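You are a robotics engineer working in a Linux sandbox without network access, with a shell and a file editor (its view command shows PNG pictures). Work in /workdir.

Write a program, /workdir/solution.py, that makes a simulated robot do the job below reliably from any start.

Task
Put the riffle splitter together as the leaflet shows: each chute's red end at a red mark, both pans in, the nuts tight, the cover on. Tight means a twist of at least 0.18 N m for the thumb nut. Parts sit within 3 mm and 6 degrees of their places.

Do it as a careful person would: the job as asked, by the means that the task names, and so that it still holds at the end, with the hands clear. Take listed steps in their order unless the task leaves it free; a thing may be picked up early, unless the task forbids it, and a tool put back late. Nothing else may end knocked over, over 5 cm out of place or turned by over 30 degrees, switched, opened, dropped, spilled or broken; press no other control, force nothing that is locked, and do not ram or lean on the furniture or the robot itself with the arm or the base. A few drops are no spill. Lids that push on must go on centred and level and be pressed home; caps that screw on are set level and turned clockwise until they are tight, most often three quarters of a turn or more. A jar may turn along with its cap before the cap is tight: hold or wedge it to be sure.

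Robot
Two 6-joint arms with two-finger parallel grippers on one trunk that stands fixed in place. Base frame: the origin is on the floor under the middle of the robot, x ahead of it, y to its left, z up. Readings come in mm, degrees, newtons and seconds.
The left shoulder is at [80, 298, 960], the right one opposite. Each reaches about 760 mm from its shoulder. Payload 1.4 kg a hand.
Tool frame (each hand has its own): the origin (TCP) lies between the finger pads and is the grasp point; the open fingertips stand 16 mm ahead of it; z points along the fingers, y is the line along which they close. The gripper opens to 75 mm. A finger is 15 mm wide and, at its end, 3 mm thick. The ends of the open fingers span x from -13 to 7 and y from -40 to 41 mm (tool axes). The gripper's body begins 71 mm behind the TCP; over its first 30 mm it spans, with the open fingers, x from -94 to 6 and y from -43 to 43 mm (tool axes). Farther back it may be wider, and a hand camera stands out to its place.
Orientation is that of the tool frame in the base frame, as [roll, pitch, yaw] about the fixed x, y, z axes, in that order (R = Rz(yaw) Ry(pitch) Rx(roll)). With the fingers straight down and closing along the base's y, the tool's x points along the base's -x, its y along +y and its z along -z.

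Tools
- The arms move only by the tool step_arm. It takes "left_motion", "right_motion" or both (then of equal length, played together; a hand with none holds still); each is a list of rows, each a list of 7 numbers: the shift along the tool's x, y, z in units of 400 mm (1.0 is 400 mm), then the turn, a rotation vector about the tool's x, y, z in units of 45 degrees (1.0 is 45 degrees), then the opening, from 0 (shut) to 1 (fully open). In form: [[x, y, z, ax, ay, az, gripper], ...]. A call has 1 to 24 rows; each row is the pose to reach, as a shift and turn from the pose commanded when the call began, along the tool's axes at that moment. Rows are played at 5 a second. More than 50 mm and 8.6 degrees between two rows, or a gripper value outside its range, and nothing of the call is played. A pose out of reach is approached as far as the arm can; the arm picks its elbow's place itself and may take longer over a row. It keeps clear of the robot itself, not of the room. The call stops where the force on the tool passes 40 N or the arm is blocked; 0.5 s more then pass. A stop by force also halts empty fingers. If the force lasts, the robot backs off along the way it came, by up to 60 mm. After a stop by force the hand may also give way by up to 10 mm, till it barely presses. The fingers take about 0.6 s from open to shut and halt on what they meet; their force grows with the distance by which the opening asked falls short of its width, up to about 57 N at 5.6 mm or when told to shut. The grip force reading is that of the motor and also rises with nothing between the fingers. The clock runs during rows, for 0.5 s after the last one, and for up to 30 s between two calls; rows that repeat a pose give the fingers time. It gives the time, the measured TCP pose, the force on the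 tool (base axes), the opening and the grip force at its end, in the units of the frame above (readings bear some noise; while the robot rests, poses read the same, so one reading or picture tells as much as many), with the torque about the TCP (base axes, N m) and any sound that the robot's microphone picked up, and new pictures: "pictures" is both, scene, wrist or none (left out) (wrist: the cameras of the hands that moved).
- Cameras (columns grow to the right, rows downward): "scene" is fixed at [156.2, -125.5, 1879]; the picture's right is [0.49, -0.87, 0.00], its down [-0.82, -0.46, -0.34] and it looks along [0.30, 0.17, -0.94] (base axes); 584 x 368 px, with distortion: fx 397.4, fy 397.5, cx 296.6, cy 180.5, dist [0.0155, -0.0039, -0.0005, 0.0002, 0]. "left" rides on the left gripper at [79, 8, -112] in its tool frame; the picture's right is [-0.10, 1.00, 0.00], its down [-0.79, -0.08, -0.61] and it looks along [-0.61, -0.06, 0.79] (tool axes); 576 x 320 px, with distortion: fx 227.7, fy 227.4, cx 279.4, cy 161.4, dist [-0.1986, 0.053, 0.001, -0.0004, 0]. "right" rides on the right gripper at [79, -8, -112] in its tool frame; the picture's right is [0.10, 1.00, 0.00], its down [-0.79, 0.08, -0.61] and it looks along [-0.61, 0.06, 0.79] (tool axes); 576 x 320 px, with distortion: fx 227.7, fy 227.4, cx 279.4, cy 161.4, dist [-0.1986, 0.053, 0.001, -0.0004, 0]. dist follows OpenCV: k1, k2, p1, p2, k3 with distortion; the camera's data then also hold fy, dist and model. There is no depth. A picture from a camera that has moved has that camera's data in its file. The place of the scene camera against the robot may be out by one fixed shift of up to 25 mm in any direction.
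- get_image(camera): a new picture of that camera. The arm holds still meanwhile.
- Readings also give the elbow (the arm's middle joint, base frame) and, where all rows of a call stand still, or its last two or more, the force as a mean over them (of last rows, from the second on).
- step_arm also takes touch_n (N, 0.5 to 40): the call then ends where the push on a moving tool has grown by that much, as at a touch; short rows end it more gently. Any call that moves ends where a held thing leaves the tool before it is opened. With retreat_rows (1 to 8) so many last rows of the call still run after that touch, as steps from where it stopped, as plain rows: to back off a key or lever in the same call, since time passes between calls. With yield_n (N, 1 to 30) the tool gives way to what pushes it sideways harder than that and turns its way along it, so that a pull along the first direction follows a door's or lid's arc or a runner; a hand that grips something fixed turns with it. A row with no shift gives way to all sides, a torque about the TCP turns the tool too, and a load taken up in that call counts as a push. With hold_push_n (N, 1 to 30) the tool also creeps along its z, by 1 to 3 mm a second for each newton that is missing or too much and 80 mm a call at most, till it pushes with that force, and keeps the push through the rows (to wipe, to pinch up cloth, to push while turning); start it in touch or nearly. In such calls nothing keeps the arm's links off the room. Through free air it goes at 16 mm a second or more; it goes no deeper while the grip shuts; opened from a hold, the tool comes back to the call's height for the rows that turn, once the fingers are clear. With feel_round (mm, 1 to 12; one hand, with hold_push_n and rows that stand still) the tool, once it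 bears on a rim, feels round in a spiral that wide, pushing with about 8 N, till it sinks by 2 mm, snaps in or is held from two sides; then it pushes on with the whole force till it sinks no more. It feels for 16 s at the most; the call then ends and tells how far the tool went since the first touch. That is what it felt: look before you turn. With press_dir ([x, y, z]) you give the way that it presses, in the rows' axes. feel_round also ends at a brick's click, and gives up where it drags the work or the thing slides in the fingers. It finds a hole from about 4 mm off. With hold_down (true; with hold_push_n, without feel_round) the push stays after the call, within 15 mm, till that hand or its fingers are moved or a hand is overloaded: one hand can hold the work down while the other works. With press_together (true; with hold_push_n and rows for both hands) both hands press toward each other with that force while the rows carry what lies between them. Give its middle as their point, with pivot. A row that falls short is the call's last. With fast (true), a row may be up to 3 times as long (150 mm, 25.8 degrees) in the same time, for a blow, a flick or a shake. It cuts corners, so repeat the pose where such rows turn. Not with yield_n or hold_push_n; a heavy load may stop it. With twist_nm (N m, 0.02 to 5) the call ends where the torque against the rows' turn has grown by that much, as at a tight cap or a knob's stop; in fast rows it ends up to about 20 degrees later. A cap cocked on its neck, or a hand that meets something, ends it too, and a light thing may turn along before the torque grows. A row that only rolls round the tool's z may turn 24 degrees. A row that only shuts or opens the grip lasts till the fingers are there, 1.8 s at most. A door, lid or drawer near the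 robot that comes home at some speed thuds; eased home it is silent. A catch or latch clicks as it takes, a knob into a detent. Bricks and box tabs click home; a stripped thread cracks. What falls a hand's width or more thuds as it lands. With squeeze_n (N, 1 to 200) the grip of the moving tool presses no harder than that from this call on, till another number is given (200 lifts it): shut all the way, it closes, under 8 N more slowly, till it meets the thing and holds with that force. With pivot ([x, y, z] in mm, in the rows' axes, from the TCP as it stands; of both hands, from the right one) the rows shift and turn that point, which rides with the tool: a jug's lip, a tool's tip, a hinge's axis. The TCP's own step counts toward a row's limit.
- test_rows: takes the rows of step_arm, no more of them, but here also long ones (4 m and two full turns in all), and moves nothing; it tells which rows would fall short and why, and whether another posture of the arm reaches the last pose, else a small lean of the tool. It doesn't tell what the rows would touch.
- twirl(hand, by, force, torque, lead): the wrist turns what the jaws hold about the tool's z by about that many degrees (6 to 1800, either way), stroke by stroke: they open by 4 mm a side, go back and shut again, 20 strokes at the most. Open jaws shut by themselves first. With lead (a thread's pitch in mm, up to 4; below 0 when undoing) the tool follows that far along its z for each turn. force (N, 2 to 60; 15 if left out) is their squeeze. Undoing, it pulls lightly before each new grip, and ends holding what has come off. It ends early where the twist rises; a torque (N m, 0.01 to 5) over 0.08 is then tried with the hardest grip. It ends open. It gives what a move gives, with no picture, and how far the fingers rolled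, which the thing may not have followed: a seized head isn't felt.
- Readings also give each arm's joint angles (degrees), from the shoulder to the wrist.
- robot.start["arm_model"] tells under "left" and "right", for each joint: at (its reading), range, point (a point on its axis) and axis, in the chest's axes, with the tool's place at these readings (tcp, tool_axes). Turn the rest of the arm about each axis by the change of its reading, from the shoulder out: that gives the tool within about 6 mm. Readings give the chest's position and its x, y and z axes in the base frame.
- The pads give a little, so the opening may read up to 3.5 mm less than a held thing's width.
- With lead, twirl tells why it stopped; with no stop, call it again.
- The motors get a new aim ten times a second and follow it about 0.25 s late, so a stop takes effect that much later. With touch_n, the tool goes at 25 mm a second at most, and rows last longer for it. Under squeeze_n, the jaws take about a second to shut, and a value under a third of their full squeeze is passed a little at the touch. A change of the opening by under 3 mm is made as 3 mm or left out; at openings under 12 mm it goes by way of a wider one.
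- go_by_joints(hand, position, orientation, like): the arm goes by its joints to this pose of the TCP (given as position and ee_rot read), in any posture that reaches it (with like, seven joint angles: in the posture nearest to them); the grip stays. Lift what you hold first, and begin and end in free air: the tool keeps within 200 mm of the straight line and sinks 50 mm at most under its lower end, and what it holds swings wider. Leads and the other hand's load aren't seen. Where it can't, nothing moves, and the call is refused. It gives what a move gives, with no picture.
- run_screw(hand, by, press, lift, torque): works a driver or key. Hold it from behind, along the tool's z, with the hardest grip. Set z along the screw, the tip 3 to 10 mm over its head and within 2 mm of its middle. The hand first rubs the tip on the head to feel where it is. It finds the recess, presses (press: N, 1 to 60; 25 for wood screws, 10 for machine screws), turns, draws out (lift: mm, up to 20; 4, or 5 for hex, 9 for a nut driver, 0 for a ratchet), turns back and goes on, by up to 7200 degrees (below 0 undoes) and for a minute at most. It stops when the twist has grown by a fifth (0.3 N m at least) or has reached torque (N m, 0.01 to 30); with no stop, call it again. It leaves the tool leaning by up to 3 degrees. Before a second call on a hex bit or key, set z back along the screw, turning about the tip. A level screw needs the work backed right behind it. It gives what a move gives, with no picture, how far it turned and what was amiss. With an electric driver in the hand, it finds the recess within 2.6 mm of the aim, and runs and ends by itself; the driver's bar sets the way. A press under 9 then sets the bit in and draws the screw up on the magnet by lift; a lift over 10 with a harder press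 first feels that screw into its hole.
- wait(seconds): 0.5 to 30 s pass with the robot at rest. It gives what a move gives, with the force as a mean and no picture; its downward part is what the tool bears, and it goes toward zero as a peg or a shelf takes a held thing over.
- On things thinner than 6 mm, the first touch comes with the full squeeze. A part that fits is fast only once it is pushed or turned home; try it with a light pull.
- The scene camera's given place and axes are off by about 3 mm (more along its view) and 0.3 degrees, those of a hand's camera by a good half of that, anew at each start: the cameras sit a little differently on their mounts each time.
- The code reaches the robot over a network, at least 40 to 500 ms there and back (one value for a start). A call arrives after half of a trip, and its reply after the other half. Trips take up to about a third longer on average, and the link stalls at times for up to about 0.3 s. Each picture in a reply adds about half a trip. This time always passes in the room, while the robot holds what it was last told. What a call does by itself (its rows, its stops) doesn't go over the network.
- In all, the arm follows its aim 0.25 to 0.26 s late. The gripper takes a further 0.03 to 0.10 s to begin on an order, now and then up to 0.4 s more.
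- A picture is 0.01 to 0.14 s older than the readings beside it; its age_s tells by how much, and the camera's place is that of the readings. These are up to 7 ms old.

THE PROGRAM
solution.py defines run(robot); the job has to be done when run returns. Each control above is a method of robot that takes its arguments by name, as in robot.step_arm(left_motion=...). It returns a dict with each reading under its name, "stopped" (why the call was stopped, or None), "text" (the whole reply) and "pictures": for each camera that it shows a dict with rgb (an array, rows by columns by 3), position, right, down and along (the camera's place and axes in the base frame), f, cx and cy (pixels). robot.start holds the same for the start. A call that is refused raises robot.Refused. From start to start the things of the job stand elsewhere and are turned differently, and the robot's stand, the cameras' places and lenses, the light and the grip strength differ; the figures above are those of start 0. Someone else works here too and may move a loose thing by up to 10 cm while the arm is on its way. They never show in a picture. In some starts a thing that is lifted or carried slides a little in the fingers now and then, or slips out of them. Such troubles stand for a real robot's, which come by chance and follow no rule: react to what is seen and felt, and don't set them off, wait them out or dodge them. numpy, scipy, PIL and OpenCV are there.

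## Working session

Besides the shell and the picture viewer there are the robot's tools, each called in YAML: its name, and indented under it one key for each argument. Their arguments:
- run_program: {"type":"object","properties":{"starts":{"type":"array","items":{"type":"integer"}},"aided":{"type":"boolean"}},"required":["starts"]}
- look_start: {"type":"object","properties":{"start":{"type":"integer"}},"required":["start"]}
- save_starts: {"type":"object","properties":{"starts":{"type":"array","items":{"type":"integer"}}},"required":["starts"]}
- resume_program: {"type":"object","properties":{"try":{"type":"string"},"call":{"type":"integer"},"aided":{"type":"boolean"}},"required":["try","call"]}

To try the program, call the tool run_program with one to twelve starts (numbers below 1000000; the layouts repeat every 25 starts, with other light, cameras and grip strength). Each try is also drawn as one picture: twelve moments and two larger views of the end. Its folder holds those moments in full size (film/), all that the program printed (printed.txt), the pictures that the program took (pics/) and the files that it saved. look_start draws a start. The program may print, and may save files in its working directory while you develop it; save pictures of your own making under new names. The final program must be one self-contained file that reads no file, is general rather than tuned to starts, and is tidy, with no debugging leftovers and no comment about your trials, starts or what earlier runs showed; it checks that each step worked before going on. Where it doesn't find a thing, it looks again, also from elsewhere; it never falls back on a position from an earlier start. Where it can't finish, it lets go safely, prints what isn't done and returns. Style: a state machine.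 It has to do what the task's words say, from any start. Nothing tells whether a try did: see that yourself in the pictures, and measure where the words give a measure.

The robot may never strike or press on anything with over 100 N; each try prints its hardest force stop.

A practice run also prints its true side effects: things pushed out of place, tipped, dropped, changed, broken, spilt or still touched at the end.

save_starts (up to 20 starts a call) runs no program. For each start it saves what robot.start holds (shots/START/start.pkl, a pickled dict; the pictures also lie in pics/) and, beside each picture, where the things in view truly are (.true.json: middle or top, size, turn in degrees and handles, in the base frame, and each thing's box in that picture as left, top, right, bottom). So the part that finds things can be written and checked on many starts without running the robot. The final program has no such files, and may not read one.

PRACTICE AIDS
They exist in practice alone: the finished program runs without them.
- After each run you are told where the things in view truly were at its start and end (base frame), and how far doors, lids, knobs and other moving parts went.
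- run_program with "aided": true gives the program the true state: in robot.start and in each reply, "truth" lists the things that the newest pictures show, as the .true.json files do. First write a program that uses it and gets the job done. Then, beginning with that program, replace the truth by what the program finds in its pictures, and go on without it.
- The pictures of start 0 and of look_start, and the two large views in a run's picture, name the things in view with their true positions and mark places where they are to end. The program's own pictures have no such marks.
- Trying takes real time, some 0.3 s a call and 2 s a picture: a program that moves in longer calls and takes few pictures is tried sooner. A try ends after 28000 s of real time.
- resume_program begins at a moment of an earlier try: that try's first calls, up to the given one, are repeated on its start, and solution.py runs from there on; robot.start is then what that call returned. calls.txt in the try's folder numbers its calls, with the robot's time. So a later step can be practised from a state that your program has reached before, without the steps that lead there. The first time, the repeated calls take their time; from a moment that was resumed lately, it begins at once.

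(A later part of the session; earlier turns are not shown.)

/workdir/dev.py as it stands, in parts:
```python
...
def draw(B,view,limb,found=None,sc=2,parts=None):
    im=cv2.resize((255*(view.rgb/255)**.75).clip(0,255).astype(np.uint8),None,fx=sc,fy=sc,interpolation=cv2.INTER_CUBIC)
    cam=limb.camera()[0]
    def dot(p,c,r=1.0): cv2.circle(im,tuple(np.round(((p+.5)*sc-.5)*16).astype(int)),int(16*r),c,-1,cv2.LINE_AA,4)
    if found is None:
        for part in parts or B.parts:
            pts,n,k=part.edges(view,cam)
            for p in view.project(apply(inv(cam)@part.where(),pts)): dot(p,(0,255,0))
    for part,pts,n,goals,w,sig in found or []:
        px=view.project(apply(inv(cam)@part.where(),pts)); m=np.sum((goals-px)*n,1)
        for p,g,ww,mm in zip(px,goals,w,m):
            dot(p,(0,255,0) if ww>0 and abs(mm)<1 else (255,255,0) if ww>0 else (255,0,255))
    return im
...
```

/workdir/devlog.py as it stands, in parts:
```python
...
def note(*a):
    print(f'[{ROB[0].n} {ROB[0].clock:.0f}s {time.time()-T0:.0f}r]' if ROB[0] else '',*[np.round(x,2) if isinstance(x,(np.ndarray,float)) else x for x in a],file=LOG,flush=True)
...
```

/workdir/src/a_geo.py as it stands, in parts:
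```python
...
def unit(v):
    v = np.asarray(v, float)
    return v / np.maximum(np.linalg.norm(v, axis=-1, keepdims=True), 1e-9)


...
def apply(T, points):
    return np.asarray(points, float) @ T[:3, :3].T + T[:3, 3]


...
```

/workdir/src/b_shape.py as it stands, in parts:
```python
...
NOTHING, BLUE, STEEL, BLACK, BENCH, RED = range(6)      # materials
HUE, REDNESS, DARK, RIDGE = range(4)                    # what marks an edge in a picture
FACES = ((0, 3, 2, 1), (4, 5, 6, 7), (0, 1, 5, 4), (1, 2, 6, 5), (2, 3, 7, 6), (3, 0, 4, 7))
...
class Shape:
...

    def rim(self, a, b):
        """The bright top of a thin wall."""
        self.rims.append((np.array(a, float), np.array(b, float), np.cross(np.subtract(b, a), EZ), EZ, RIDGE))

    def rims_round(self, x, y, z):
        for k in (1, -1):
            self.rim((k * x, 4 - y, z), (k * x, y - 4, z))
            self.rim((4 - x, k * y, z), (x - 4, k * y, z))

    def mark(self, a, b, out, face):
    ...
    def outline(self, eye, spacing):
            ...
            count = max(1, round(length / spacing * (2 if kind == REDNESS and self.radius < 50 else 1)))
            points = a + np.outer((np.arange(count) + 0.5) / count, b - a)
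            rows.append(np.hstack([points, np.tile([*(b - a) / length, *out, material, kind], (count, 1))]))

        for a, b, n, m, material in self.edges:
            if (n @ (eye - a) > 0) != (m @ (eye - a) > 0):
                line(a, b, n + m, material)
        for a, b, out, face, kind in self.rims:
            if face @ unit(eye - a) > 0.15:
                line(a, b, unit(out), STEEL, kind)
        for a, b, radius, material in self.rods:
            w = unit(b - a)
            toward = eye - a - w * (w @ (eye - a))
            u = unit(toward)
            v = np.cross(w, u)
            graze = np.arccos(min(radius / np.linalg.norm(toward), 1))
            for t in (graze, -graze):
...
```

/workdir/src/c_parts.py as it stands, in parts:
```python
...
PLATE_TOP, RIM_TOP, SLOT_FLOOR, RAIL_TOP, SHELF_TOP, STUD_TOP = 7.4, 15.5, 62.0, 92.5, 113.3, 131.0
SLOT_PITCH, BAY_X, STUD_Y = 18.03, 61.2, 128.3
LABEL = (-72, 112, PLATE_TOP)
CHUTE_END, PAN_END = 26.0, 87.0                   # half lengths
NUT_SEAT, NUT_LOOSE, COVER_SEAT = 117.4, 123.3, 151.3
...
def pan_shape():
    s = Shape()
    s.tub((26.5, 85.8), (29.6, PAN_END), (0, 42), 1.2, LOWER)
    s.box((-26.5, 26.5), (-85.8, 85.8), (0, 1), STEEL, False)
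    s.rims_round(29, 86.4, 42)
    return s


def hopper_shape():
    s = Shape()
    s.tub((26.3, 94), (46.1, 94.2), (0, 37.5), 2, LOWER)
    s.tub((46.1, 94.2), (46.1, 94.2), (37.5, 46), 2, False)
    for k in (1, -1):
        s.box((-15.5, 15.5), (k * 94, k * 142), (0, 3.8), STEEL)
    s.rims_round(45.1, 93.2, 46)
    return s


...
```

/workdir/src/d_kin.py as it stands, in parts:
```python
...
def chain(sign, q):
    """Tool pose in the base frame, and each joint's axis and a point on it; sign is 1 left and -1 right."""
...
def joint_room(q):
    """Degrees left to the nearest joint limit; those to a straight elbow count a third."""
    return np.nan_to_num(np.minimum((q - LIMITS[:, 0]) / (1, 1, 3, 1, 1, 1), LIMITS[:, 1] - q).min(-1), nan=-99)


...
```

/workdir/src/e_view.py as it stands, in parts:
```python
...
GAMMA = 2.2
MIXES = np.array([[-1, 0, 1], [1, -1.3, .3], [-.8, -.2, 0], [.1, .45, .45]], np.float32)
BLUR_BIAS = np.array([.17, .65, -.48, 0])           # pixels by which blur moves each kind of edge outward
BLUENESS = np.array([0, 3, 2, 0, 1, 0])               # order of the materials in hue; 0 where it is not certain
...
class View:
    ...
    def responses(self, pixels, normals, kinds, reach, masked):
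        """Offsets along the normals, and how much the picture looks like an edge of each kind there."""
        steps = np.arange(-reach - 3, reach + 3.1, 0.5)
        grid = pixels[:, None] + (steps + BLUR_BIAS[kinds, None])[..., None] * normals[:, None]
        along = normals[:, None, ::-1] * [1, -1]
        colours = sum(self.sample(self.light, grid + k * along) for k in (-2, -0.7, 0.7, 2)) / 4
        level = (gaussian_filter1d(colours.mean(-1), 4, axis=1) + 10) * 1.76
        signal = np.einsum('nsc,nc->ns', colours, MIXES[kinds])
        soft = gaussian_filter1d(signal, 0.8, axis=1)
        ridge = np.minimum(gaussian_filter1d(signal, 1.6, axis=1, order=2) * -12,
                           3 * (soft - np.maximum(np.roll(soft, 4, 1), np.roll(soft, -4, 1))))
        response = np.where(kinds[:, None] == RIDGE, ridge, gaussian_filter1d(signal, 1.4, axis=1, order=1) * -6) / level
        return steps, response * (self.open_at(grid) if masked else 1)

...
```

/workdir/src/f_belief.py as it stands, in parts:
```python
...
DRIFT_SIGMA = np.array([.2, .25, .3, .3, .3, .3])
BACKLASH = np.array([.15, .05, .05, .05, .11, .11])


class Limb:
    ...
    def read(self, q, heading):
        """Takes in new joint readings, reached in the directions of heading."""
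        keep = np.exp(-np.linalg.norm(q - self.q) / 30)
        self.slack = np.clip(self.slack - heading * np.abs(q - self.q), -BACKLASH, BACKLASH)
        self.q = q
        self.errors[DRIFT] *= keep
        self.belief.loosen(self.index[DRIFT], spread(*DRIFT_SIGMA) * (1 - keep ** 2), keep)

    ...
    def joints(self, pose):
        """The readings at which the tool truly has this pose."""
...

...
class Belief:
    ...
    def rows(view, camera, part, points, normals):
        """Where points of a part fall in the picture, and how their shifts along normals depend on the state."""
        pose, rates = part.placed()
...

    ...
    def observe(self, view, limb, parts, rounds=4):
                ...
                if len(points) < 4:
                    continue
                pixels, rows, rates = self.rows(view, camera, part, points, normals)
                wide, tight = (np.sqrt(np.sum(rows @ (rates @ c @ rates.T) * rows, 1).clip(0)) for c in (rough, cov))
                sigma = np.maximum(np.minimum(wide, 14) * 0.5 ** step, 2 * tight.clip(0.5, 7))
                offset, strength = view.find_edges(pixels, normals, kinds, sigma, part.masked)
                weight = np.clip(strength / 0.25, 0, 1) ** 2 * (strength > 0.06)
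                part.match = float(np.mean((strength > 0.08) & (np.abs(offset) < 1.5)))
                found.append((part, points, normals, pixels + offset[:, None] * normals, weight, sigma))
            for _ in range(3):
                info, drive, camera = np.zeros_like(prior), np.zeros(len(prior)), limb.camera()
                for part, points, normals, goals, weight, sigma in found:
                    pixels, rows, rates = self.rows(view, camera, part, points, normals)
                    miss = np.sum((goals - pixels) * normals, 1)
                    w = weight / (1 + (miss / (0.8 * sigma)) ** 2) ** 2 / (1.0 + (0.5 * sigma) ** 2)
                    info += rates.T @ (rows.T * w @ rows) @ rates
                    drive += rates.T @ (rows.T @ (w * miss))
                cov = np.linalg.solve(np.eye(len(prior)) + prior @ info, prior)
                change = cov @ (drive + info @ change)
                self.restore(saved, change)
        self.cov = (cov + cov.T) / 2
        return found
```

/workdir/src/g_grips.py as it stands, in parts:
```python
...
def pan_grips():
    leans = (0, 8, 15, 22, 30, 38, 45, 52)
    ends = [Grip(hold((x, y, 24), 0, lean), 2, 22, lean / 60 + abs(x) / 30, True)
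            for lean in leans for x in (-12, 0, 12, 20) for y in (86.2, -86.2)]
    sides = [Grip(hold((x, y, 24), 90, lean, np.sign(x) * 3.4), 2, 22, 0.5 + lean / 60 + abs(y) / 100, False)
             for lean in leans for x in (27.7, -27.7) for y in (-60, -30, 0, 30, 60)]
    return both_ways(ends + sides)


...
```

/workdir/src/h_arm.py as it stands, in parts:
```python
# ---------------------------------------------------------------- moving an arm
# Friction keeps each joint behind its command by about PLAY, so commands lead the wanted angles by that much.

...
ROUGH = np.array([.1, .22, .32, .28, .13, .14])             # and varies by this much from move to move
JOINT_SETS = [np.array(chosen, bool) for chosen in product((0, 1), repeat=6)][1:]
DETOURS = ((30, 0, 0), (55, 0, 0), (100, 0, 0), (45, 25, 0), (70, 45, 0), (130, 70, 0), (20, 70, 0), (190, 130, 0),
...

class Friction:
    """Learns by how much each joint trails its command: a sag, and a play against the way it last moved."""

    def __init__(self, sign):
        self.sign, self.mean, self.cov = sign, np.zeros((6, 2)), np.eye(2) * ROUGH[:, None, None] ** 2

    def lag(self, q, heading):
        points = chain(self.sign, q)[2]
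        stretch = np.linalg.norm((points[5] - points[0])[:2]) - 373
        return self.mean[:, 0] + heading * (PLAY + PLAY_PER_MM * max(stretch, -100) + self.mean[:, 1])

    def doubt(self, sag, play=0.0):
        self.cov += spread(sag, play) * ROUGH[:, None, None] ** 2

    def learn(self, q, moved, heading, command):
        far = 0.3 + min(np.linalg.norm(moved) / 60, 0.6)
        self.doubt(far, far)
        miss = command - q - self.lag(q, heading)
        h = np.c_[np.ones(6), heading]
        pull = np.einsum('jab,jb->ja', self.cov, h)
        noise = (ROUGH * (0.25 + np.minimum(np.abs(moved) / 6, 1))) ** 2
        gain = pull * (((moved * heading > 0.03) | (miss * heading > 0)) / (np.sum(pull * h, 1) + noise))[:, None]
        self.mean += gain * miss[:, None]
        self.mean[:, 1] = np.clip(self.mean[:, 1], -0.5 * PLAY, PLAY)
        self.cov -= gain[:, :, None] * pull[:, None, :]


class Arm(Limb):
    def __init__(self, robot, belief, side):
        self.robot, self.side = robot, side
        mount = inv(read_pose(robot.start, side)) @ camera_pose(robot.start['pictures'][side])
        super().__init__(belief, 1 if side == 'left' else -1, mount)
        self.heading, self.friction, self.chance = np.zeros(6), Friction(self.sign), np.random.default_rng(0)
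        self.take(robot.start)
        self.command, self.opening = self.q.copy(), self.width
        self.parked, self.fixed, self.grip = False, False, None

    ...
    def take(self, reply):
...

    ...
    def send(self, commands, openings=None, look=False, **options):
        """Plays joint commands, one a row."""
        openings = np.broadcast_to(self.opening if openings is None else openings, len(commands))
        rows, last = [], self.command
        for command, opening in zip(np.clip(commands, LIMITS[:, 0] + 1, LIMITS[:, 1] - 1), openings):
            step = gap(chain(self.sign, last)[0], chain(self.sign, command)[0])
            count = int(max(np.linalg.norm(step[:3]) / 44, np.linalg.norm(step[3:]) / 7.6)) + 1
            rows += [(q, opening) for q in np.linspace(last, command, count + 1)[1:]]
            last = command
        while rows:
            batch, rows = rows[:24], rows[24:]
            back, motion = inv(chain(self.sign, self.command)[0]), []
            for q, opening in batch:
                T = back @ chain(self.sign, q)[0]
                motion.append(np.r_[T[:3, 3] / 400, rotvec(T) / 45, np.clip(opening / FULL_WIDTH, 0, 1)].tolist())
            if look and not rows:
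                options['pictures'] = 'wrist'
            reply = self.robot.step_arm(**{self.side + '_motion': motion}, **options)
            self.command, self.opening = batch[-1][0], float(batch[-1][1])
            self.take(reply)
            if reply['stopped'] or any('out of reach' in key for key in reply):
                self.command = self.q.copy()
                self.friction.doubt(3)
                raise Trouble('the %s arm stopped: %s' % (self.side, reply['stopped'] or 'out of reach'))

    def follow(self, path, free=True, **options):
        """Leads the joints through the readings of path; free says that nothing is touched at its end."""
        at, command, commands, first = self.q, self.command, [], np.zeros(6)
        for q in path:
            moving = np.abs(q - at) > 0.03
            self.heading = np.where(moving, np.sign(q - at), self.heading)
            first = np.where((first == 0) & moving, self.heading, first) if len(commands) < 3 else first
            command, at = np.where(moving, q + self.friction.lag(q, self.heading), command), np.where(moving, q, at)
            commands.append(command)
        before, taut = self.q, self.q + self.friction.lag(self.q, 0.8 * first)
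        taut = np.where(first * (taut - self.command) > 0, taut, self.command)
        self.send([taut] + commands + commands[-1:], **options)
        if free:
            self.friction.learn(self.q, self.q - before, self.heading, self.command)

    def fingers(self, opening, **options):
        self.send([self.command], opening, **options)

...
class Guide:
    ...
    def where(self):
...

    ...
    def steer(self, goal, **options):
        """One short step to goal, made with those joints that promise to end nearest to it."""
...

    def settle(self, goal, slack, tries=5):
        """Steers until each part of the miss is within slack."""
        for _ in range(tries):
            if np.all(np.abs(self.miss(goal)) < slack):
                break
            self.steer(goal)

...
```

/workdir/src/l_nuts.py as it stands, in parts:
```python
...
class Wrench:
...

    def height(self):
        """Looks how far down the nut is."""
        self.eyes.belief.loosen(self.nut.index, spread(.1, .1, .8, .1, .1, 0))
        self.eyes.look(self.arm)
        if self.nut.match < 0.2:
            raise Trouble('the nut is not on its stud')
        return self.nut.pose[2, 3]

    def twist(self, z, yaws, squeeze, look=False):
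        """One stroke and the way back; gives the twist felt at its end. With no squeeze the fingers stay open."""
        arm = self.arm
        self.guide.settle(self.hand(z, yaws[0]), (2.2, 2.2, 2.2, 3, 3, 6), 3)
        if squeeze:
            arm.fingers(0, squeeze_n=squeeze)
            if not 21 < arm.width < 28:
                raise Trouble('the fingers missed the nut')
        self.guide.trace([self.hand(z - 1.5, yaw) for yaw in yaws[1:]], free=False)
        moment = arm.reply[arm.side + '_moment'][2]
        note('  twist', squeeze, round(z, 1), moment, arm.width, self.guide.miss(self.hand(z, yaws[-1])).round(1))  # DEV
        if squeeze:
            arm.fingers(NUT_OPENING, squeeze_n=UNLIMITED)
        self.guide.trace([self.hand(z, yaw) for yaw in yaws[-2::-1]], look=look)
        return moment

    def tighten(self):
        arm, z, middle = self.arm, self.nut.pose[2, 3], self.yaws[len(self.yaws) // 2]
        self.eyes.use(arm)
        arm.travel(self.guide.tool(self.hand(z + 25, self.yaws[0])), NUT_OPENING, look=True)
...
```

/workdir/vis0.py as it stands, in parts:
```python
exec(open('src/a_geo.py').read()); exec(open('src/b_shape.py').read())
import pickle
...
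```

```bash
cd /workdir; cp -r src src_v1; python - <<'EOF'
import re
def sub(path, old, new, count=1):
    s=open(path).read(); assert old in s, (path, old[:60]); open(path,'w').write(s.replace(old,new,count))
p='src/h_arm.py'
s=open(p).read()
a=s.index('# Friction keeps each joint'); b=s.index('JOINT_SETS')
s=s[:a]+'''# Each joint trails its command by a sag, and by a play against the way it last moved; commands lead by as much.
# Both have a fixed part (degrees) and one that grows with the lever of the hand's weight (degrees per metre).

SAG = np.array([[0, .18, -.35, 0, .03, -.03], [0, .84, -.87, 1.07, 1.4, 0]])
PLAY = np.array([[.28, .17, .39, .58, .59, .61], [0, 2.87, 1.43, 3.32, 7.88, 0]])
ROUGH = np.array([.1, .22, .32, .28, .13, .14])             # degrees by which the lag varies from move to move
STIFFNESS = np.radians([80, 80, 80, 10, 10, 10])            # N m per degree
HAND_MIDDLE = (-30, 0, -110)
WEIGHT = dict(chute=.75, pan=2.05, hopper=3.2, cover=1.7, nut=.1)       # N
RUB_PRESS, RUB_ROWS = 1.8, 22                               # N, and rows between two checks
'''+s[b:]
a=s.index('class Friction'); b=s.index('class Arm')
s=s[:a]+s[b:]
open(p,'w').write(s)
sub(p,'''        self.heading, self.friction, self.chance = np.zeros(6), Friction(self.sign), np.random.default_rng(0)
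''','''        self.heading, self.trim, self.pressed = np.zeros((3, 6))
        self.chance = np.random.default_rng(0)
''')
sub(p,'''            self.take(reply)
            if reply['stopped'] or any('out of reach' in key for key in reply):
                self.command = self.q.copy()
                self.friction.doubt(3)
''','''            for arm in self.belief.limbs:
                arm.take(reply)
            if reply['stopped'] or any('out of reach' in key for key in reply):
                self.command, self.trim, self.pressed = self.q.copy(), np.zeros(6), np.zeros(6)
''')
s=open(p).read()
a=s.index('    def follow('); b=s.index('    def fingers(')
s=s[:a]+'''    def levers(self, q, point):
        """The lever in metres about each joint of a weight at this point of the tool."""
        tool, axes, points = chain(self.sign, q)
        return np.sum(axes * np.cross(apply(tool, point) - points, EZ), 1) / 1000

    def lag(self, q, heading):
        load, own = self.load(), self.levers(q, HAND_MIDDLE)
        bend = WEIGHT[load.kind] * self.levers(q, apply(load.pose, load.shape.middle)) / STIFFNESS if load else 0
        return self.trim + bend + SAG[0] + SAG[1] * own + heading * (PLAY[0] + PLAY[1] * np.abs(own) + 0.1 * np.abs(bend))

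    def follow(self, path, free=True, press=0.0, **options):
        """Leads the joints through the readings of path, and by press beyond; free says that nothing is touched at its end."""
        before, slack = self.q, self.command - self.pressed
        at, command, commands, first = before, slack, [], np.zeros(6)
        for q in path:
            moving = np.abs(q - at) > 0.03
            self.heading = np.where(moving, np.sign(q - at), self.heading)
            first = np.where((first == 0) & moving, self.heading, first) if len(commands) < 3 else first
            command, at = np.where(moving, q + self.lag(q, self.heading), command), np.where(moving, q, at)
            commands.append(command)
        taut = before + self.lag(before, 0.8 * first)
        taut, self.pressed = np.where(first * (taut - slack) > 0, taut, slack), press
        self.send(np.array([taut] + commands + commands[-1:]) + press, **options)
        moved = self.q - before
        self.trim = self.trim * np.exp(-np.linalg.norm(moved) / 25)
        if free:
            miss = np.clip(self.command - self.q - self.lag(self.q, self.heading), -0.8, 0.8)
            self.trim += 0.35 * miss * ((moved * self.heading > 0.03) | (miss * self.heading > 0))

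'''+s[b:]
a=s.index('    def settle(')
s=s[:a]+'''    def height(self):
        return self.where()[2, 3]

    def settle(self, goal, slack, tries=5):
        """Steers until each part of the miss is within slack."""
        for _ in range(tries):
            if np.all(np.abs(self.miss(goal)) < slack):
                break
            self.steer(goal)

    def trace(self, goals, **options):
        """Passes through goals, one a row."""
        path = [self.arm.joints(self.tool(goal)) for goal in goals]
        self.arm.follow([q for q in path if joint_room(q) > 0] or [self.arm.q], **options)

    def rub(self, at, sweep, depth, calls=2):
        """Presses lightly and sweeps over at(slow, fast), as far either way as sweep says, until it is below depth."""
        point = (inv(self.arm.where()) @ self.carrier.where() @ self.point)[:3, 3]
        press = -RUB_PRESS * self.arm.levers(self.arm.q, point) / STIFFNESS
        for angles in np.linspace(0, 2 * np.pi, calls * RUB_ROWS).reshape(calls, -1):
            if self.height() < depth:
                break
            slow, fast = np.arcsin(np.sin(angles)) * 2 / np.pi, np.sin((3 * calls + 0.5) * angles)
            before = self.miss(at(0, 0))  # DEV
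            self.trace([at(*offsets) for offsets in np.c_[slow, fast] * sweep], free=False, press=press)
            note('    rub', sweep, round(fast[-1], 1), before[:3].round(1), self.miss(at(0, 0))[:3].round(1))  # DEV
'''
open(p,'w').write(s)

# edges
sub('src/b_shape.py',"HUE, REDNESS, DARK, RIDGE = range(4)                    #","HUE, REDNESS, DARK, RIDGE, RIM = range(5)               #")
sub('src/b_shape.py','''    def rim(self, a, b):
        """The bright top of a thin wall."""
        self.rims.append((np.array(a, float), np.array(b, float), np.cross(np.subtract(b, a), EZ), EZ, RIDGE))

    def rims_round(self, x, y, z):
        for k in (1, -1):
            self.rim((k * x, 4 - y, z), (k * x, y - 4, z))
            self.rim((4 - x, k * y, z), (x - 4, k * y, z))
''','''    def rim(self, a, b, kind=RIDGE):
        """The top of a thin wall: a RIDGE shows as a bright line, a RIM also as any step in brightness."""
        self.rims.append((np.array(a, float), np.array(b, float), np.cross(np.subtract(b, a), EZ), EZ, kind))

    def rims_round(self, x, y, z, kind):
        for k in (1, -1):
            self.rim((k * x, 4 - y, z), (k * x, y - 4, z), kind)
            self.rim((4 - x, k * y, z), (x - 4, k * y, z), kind)
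''')
sub('src/b_shape.py',"if face @ unit(eye - a) > 0.15:","if kind == RIM or face @ unit(eye - a) > 0.15:")
sub('src/c_parts.py',"s.rims_round(29, 86.4, 42)","s.rims_round(29, 86.4, 42, RIM)")
sub('src/c_parts.py',"s.rims_round(45.1, 93.2, 46)","s.rims_round(45.1, 93.2, 46, RIDGE)")
sub('src/c_parts.py',"LABEL = (-72, 112, PLATE_TOP)\n","")
sub('src/e_view.py',"[.1, .45, .45]], np.float32)","[.1, .45, .45], [.1, .45, .45]], np.float32)")
sub('src/e_view.py',"[.17, .65, -.48, 0])           #","[.17, .65, -.48, 0, 0])        #")
sub('src/e_view.py','''        response = np.where(kinds[:, None] == RIDGE, ridge, gaussian_filter1d(signal, 1.4, axis=1, order=1) * -6) / level
''','''        step = gaussian_filter1d(signal, 1.4, axis=1, order=1) * -6
        response = np.select([kinds[:, None] == RIDGE, kinds[:, None] == RIM], [ridge, np.maximum(ridge, 0.7 * np.abs(step))], step) / level
''')
p='src/f_belief.py'
sub(p,"weight, sigma))\n","weight, sigma, kinds == DARK))\n")
sub(p,"for part, points, normals, goals, weight, sigma in found:","for part, points, normals, goals, weight, sigma, dark in found:")
sub(p,'''                    info += rates.T @ (rows.T * w @ rows) @ rates
                    drive += rates.T @ (rows.T @ (w * miss))
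''','''                    weighted = rows.T * w - np.outer(rows.T @ (w * dark), w * dark) / (w @ dark + BLOOM ** -2)
                    info += rates.T @ (weighted @ rows) @ rates
                    drive += rates.T @ (weighted @ miss)
''')
sub(p,"BACKLASH = np.array([.15, .05, .05, .05, .11, .11])\n","BACKLASH = np.array([.15, .05, .05, .05, .11, .11])\nBLOOM = 1.0                           # pixels by which a black outline may seem wider or narrower all round\n")
sub('dev.py',"for part,pts,n,goals,w,sig in found or []:","for part,pts,n,goals,w,sig,*_ in found or []:")
sub('src/g_grips.py',"for x in (-12, 0, 12, 20) for y","for x in (-12, 0, 10, 16) for y")
EOF
sed -n 1,30p t43.py | cut -c1-220; cat t24.py | cut -c1-220
```

```text
exec(open('/workdir/rp.py').read())
M=[m for m in pickle.load(open('tmp/moves_ok.pkl','rb')) if m['free'] and not(m['run']==19 and m['n']>260)]
W=dict(chute=.75,pan=2.05,hopper=3.2,cover=1.7,nut=.1); K=np.radians([80,80,80,10,10,10])
for m in M:
    P,ax,pts=chain(SIGN[m['side']],m['q'])
    m['sag']=W[m['load']]*np.sum(ax*np.cross((apply(P,m['com'])-pts)/1000,EZ),1)/K if m['load'] else np.zeros(6)
    m['own']=np.sum(ax*np.cross((apply(P,(-30,0,-110))-pts)/1000,EZ),1)
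    m['ok']=((m['q']-m['q0'])*m['head']>.05)&(np.abs(m['want']-m['q0'])>.03); m['small']=np.abs(m['want']-m['q0']).max()<8
    m['st']=np.linalg.norm((pts[5]-pts[0])[:2])-373
C=[]
for j in range(6):
    S=[m for m in M if m['ok'][j]]; A=np.array([[1,m['own'][j],m['head'][j],m['head'][j]*abs(m['own'][j])] for m in S]); b=np.array([m['c'][j]-m['q'][j]-m['sag'][j]-.1*m['head'][j]*abs(m['sag'][j]) for m in S])
    C.append(np.linalg.solve(A.T@A+np.diag([0,.3,0,.03]),A.T@b))
C=np.array(C); print(C.T)
def run_(gs,gp,L):
    st={}; E=[[] for _ in range(6)]
    for m in sorted(M,key=lambda m:(m['run'],m['n'])):
        s=st.setdefault((m['run'],m['side']),np.zeros((2,6))); s[0]*=np.exp(-np.linalg.norm(m['q']-m['q0'])/L)
        h=m['head']; pred=m['sag']+C[:,0]+C[:,1]*m['own']+s[0]+h*(C[:,2]+C[:,3]*abs(m['own'])+.1*abs(m['sag'])+s[1])
        miss=m['c']-m['q']-pred
        for j in range(6):
            if m['ok'][j] and m['small']: E[j].append(miss[j])
        use=m['ok']|((miss*h>0)&(np.abs(m['want']-m['q0'])>.03)); miss=np.clip(miss,-.8,.8)*use
        s[0]+=gs*miss; s[1]+=gp*miss*h
    return np.array([np.sqrt(np.mean(np.square(e))) for e in E])
for a in ((0,0,1),(.3,0,40),(.5,0,40),(.7,0,40),(.5,0,10),(.5,0,200),(.4,.03,40),(.4,.1,40),(.4,.2,40)): print(a,run_(*a))
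exec(open('/workdir/replay.py').read())
def world(st):
    R=type('R',(),{})(); R.start=pickle.load(open(f'/workdir/shots/{st%25}/start.pkl','rb'))
    E=Eyes(R); B=E.belief; f=sorted(glob.glob(f'/workdir/runs/0*_start{st}/state.pkl'))
    if f:
        S=pickle.load(open(f[-1],'rb')); parts=S['parts']; E.bench.pose,E.bench.half=S['bench']; leaf=S['leaflet']; B.height=S['height']
        for a,e in zip(E.arms,S['errors']): a.errors=e; a.errors[DRIFT]=0
    else:
        parts=sorted(truth_parts(st),key=lambda p:p[0]!='frame'); r=ROOM[st]; leaf=room_of(st)[1]
        E.bench.pose,E.bench.half=flat(r['back']-241,r['right']+530,0,0),np.array([241.,530])
    for k,T in parts: B.add(k,T,RESTING)
    E.frame=B.parts[0]; B.walls=[E.bench.walls(),(SHAPES['leaflet'],leaf)]
    for a in E.arms: a.q=a.joints(hold((250,420*a.sign,250),0,0)); a.width=20
    return E
def gname(m):
    T=m.grip.pose; z=T[:3,2]; return 'lean%d'%round(np.degrees(np.arcsin(T[2,0])*-1)) 
def play(st,routes=True):
    E=world(st); out=[]; t0=time.time()
    def go(arm,pose,w):
        if not routes: arm.q=arm.joints(pose); return
        try: arm.route(arm.joints(pose),w)
        except Trouble: out.append('NOROUTE')
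        arm.q=arm.joints(pose)
    STEPS=leaflet_steps(True)
    for step in [s for s in STEPS if s[0].kind in os.environ.get("K","pan chute hopper nut cover")]:
        seats=list(step); n=0
        while seats and any(p.seat is None for p in E.parts(seats[0].kind)):
            n+=1; P=Planner(E.arms,E.frame,E.bench,Counter()); m=P.next_move(seats,STEPS[1] if step is STEPS[0] else [])
            if m is None or n>2*len(step)+4: out.append('FAIL-'+seats[0].name.replace(' ','')); [setattr(p,'seat',1) for p in [q for q in E.parts(seats[0].kind) if q.seat is None][:len(seats)]]; break
            out.append('%s%s%s:%.1f'%(m.part.kind[0] if m.part.kind!='cover' else 'k',m.arm.side[0].upper(),'' if m.seat else '>',m.cost)+('p' if m.along else ''))
            for a in E.arms:
                if a is not m.arm: a.q=a.joints(hold((250,420*a.sign,250),0,0))
            a=m.arm; go(a,shift(z=HOVER)@m.part.where()@m.grip.pose,m.grip.opening)
            m.part.put(a,a.where()@inv(m.grip.pose),RESTING); a.width=m.grip.width; m.part.seat=None
            if m.seat:
                go(a,E.frame.where()@way_in(m.part.kind,m.goal,grip_end(m.goal,m.grip),m.along)[0]@m.grip.pose,0)
                m.part.put(E.frame,E.frame.where()@m.goal,RESTING); m.part.seat=m.seat; seats=[s for s in seats if s is not m.seat]
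            else:
                go(a,shift(z=HOVER)@m.goal@m.grip.pose,0); m.part.put(None,m.goal,RESTING)
            a.q=a.joints(shift(z=HOVER)@m.part.where()@m.grip.pose) if a.room(shift(z=HOVER)@m.part.where()@m.grip.pose)>0 else a.q
    print(st,'%.0fs'%(time.time()-t0),' '.join(out),flush=True)
if __name__=='__main__':
    for st in sys.argv[1:]: play(int(st),False)
```

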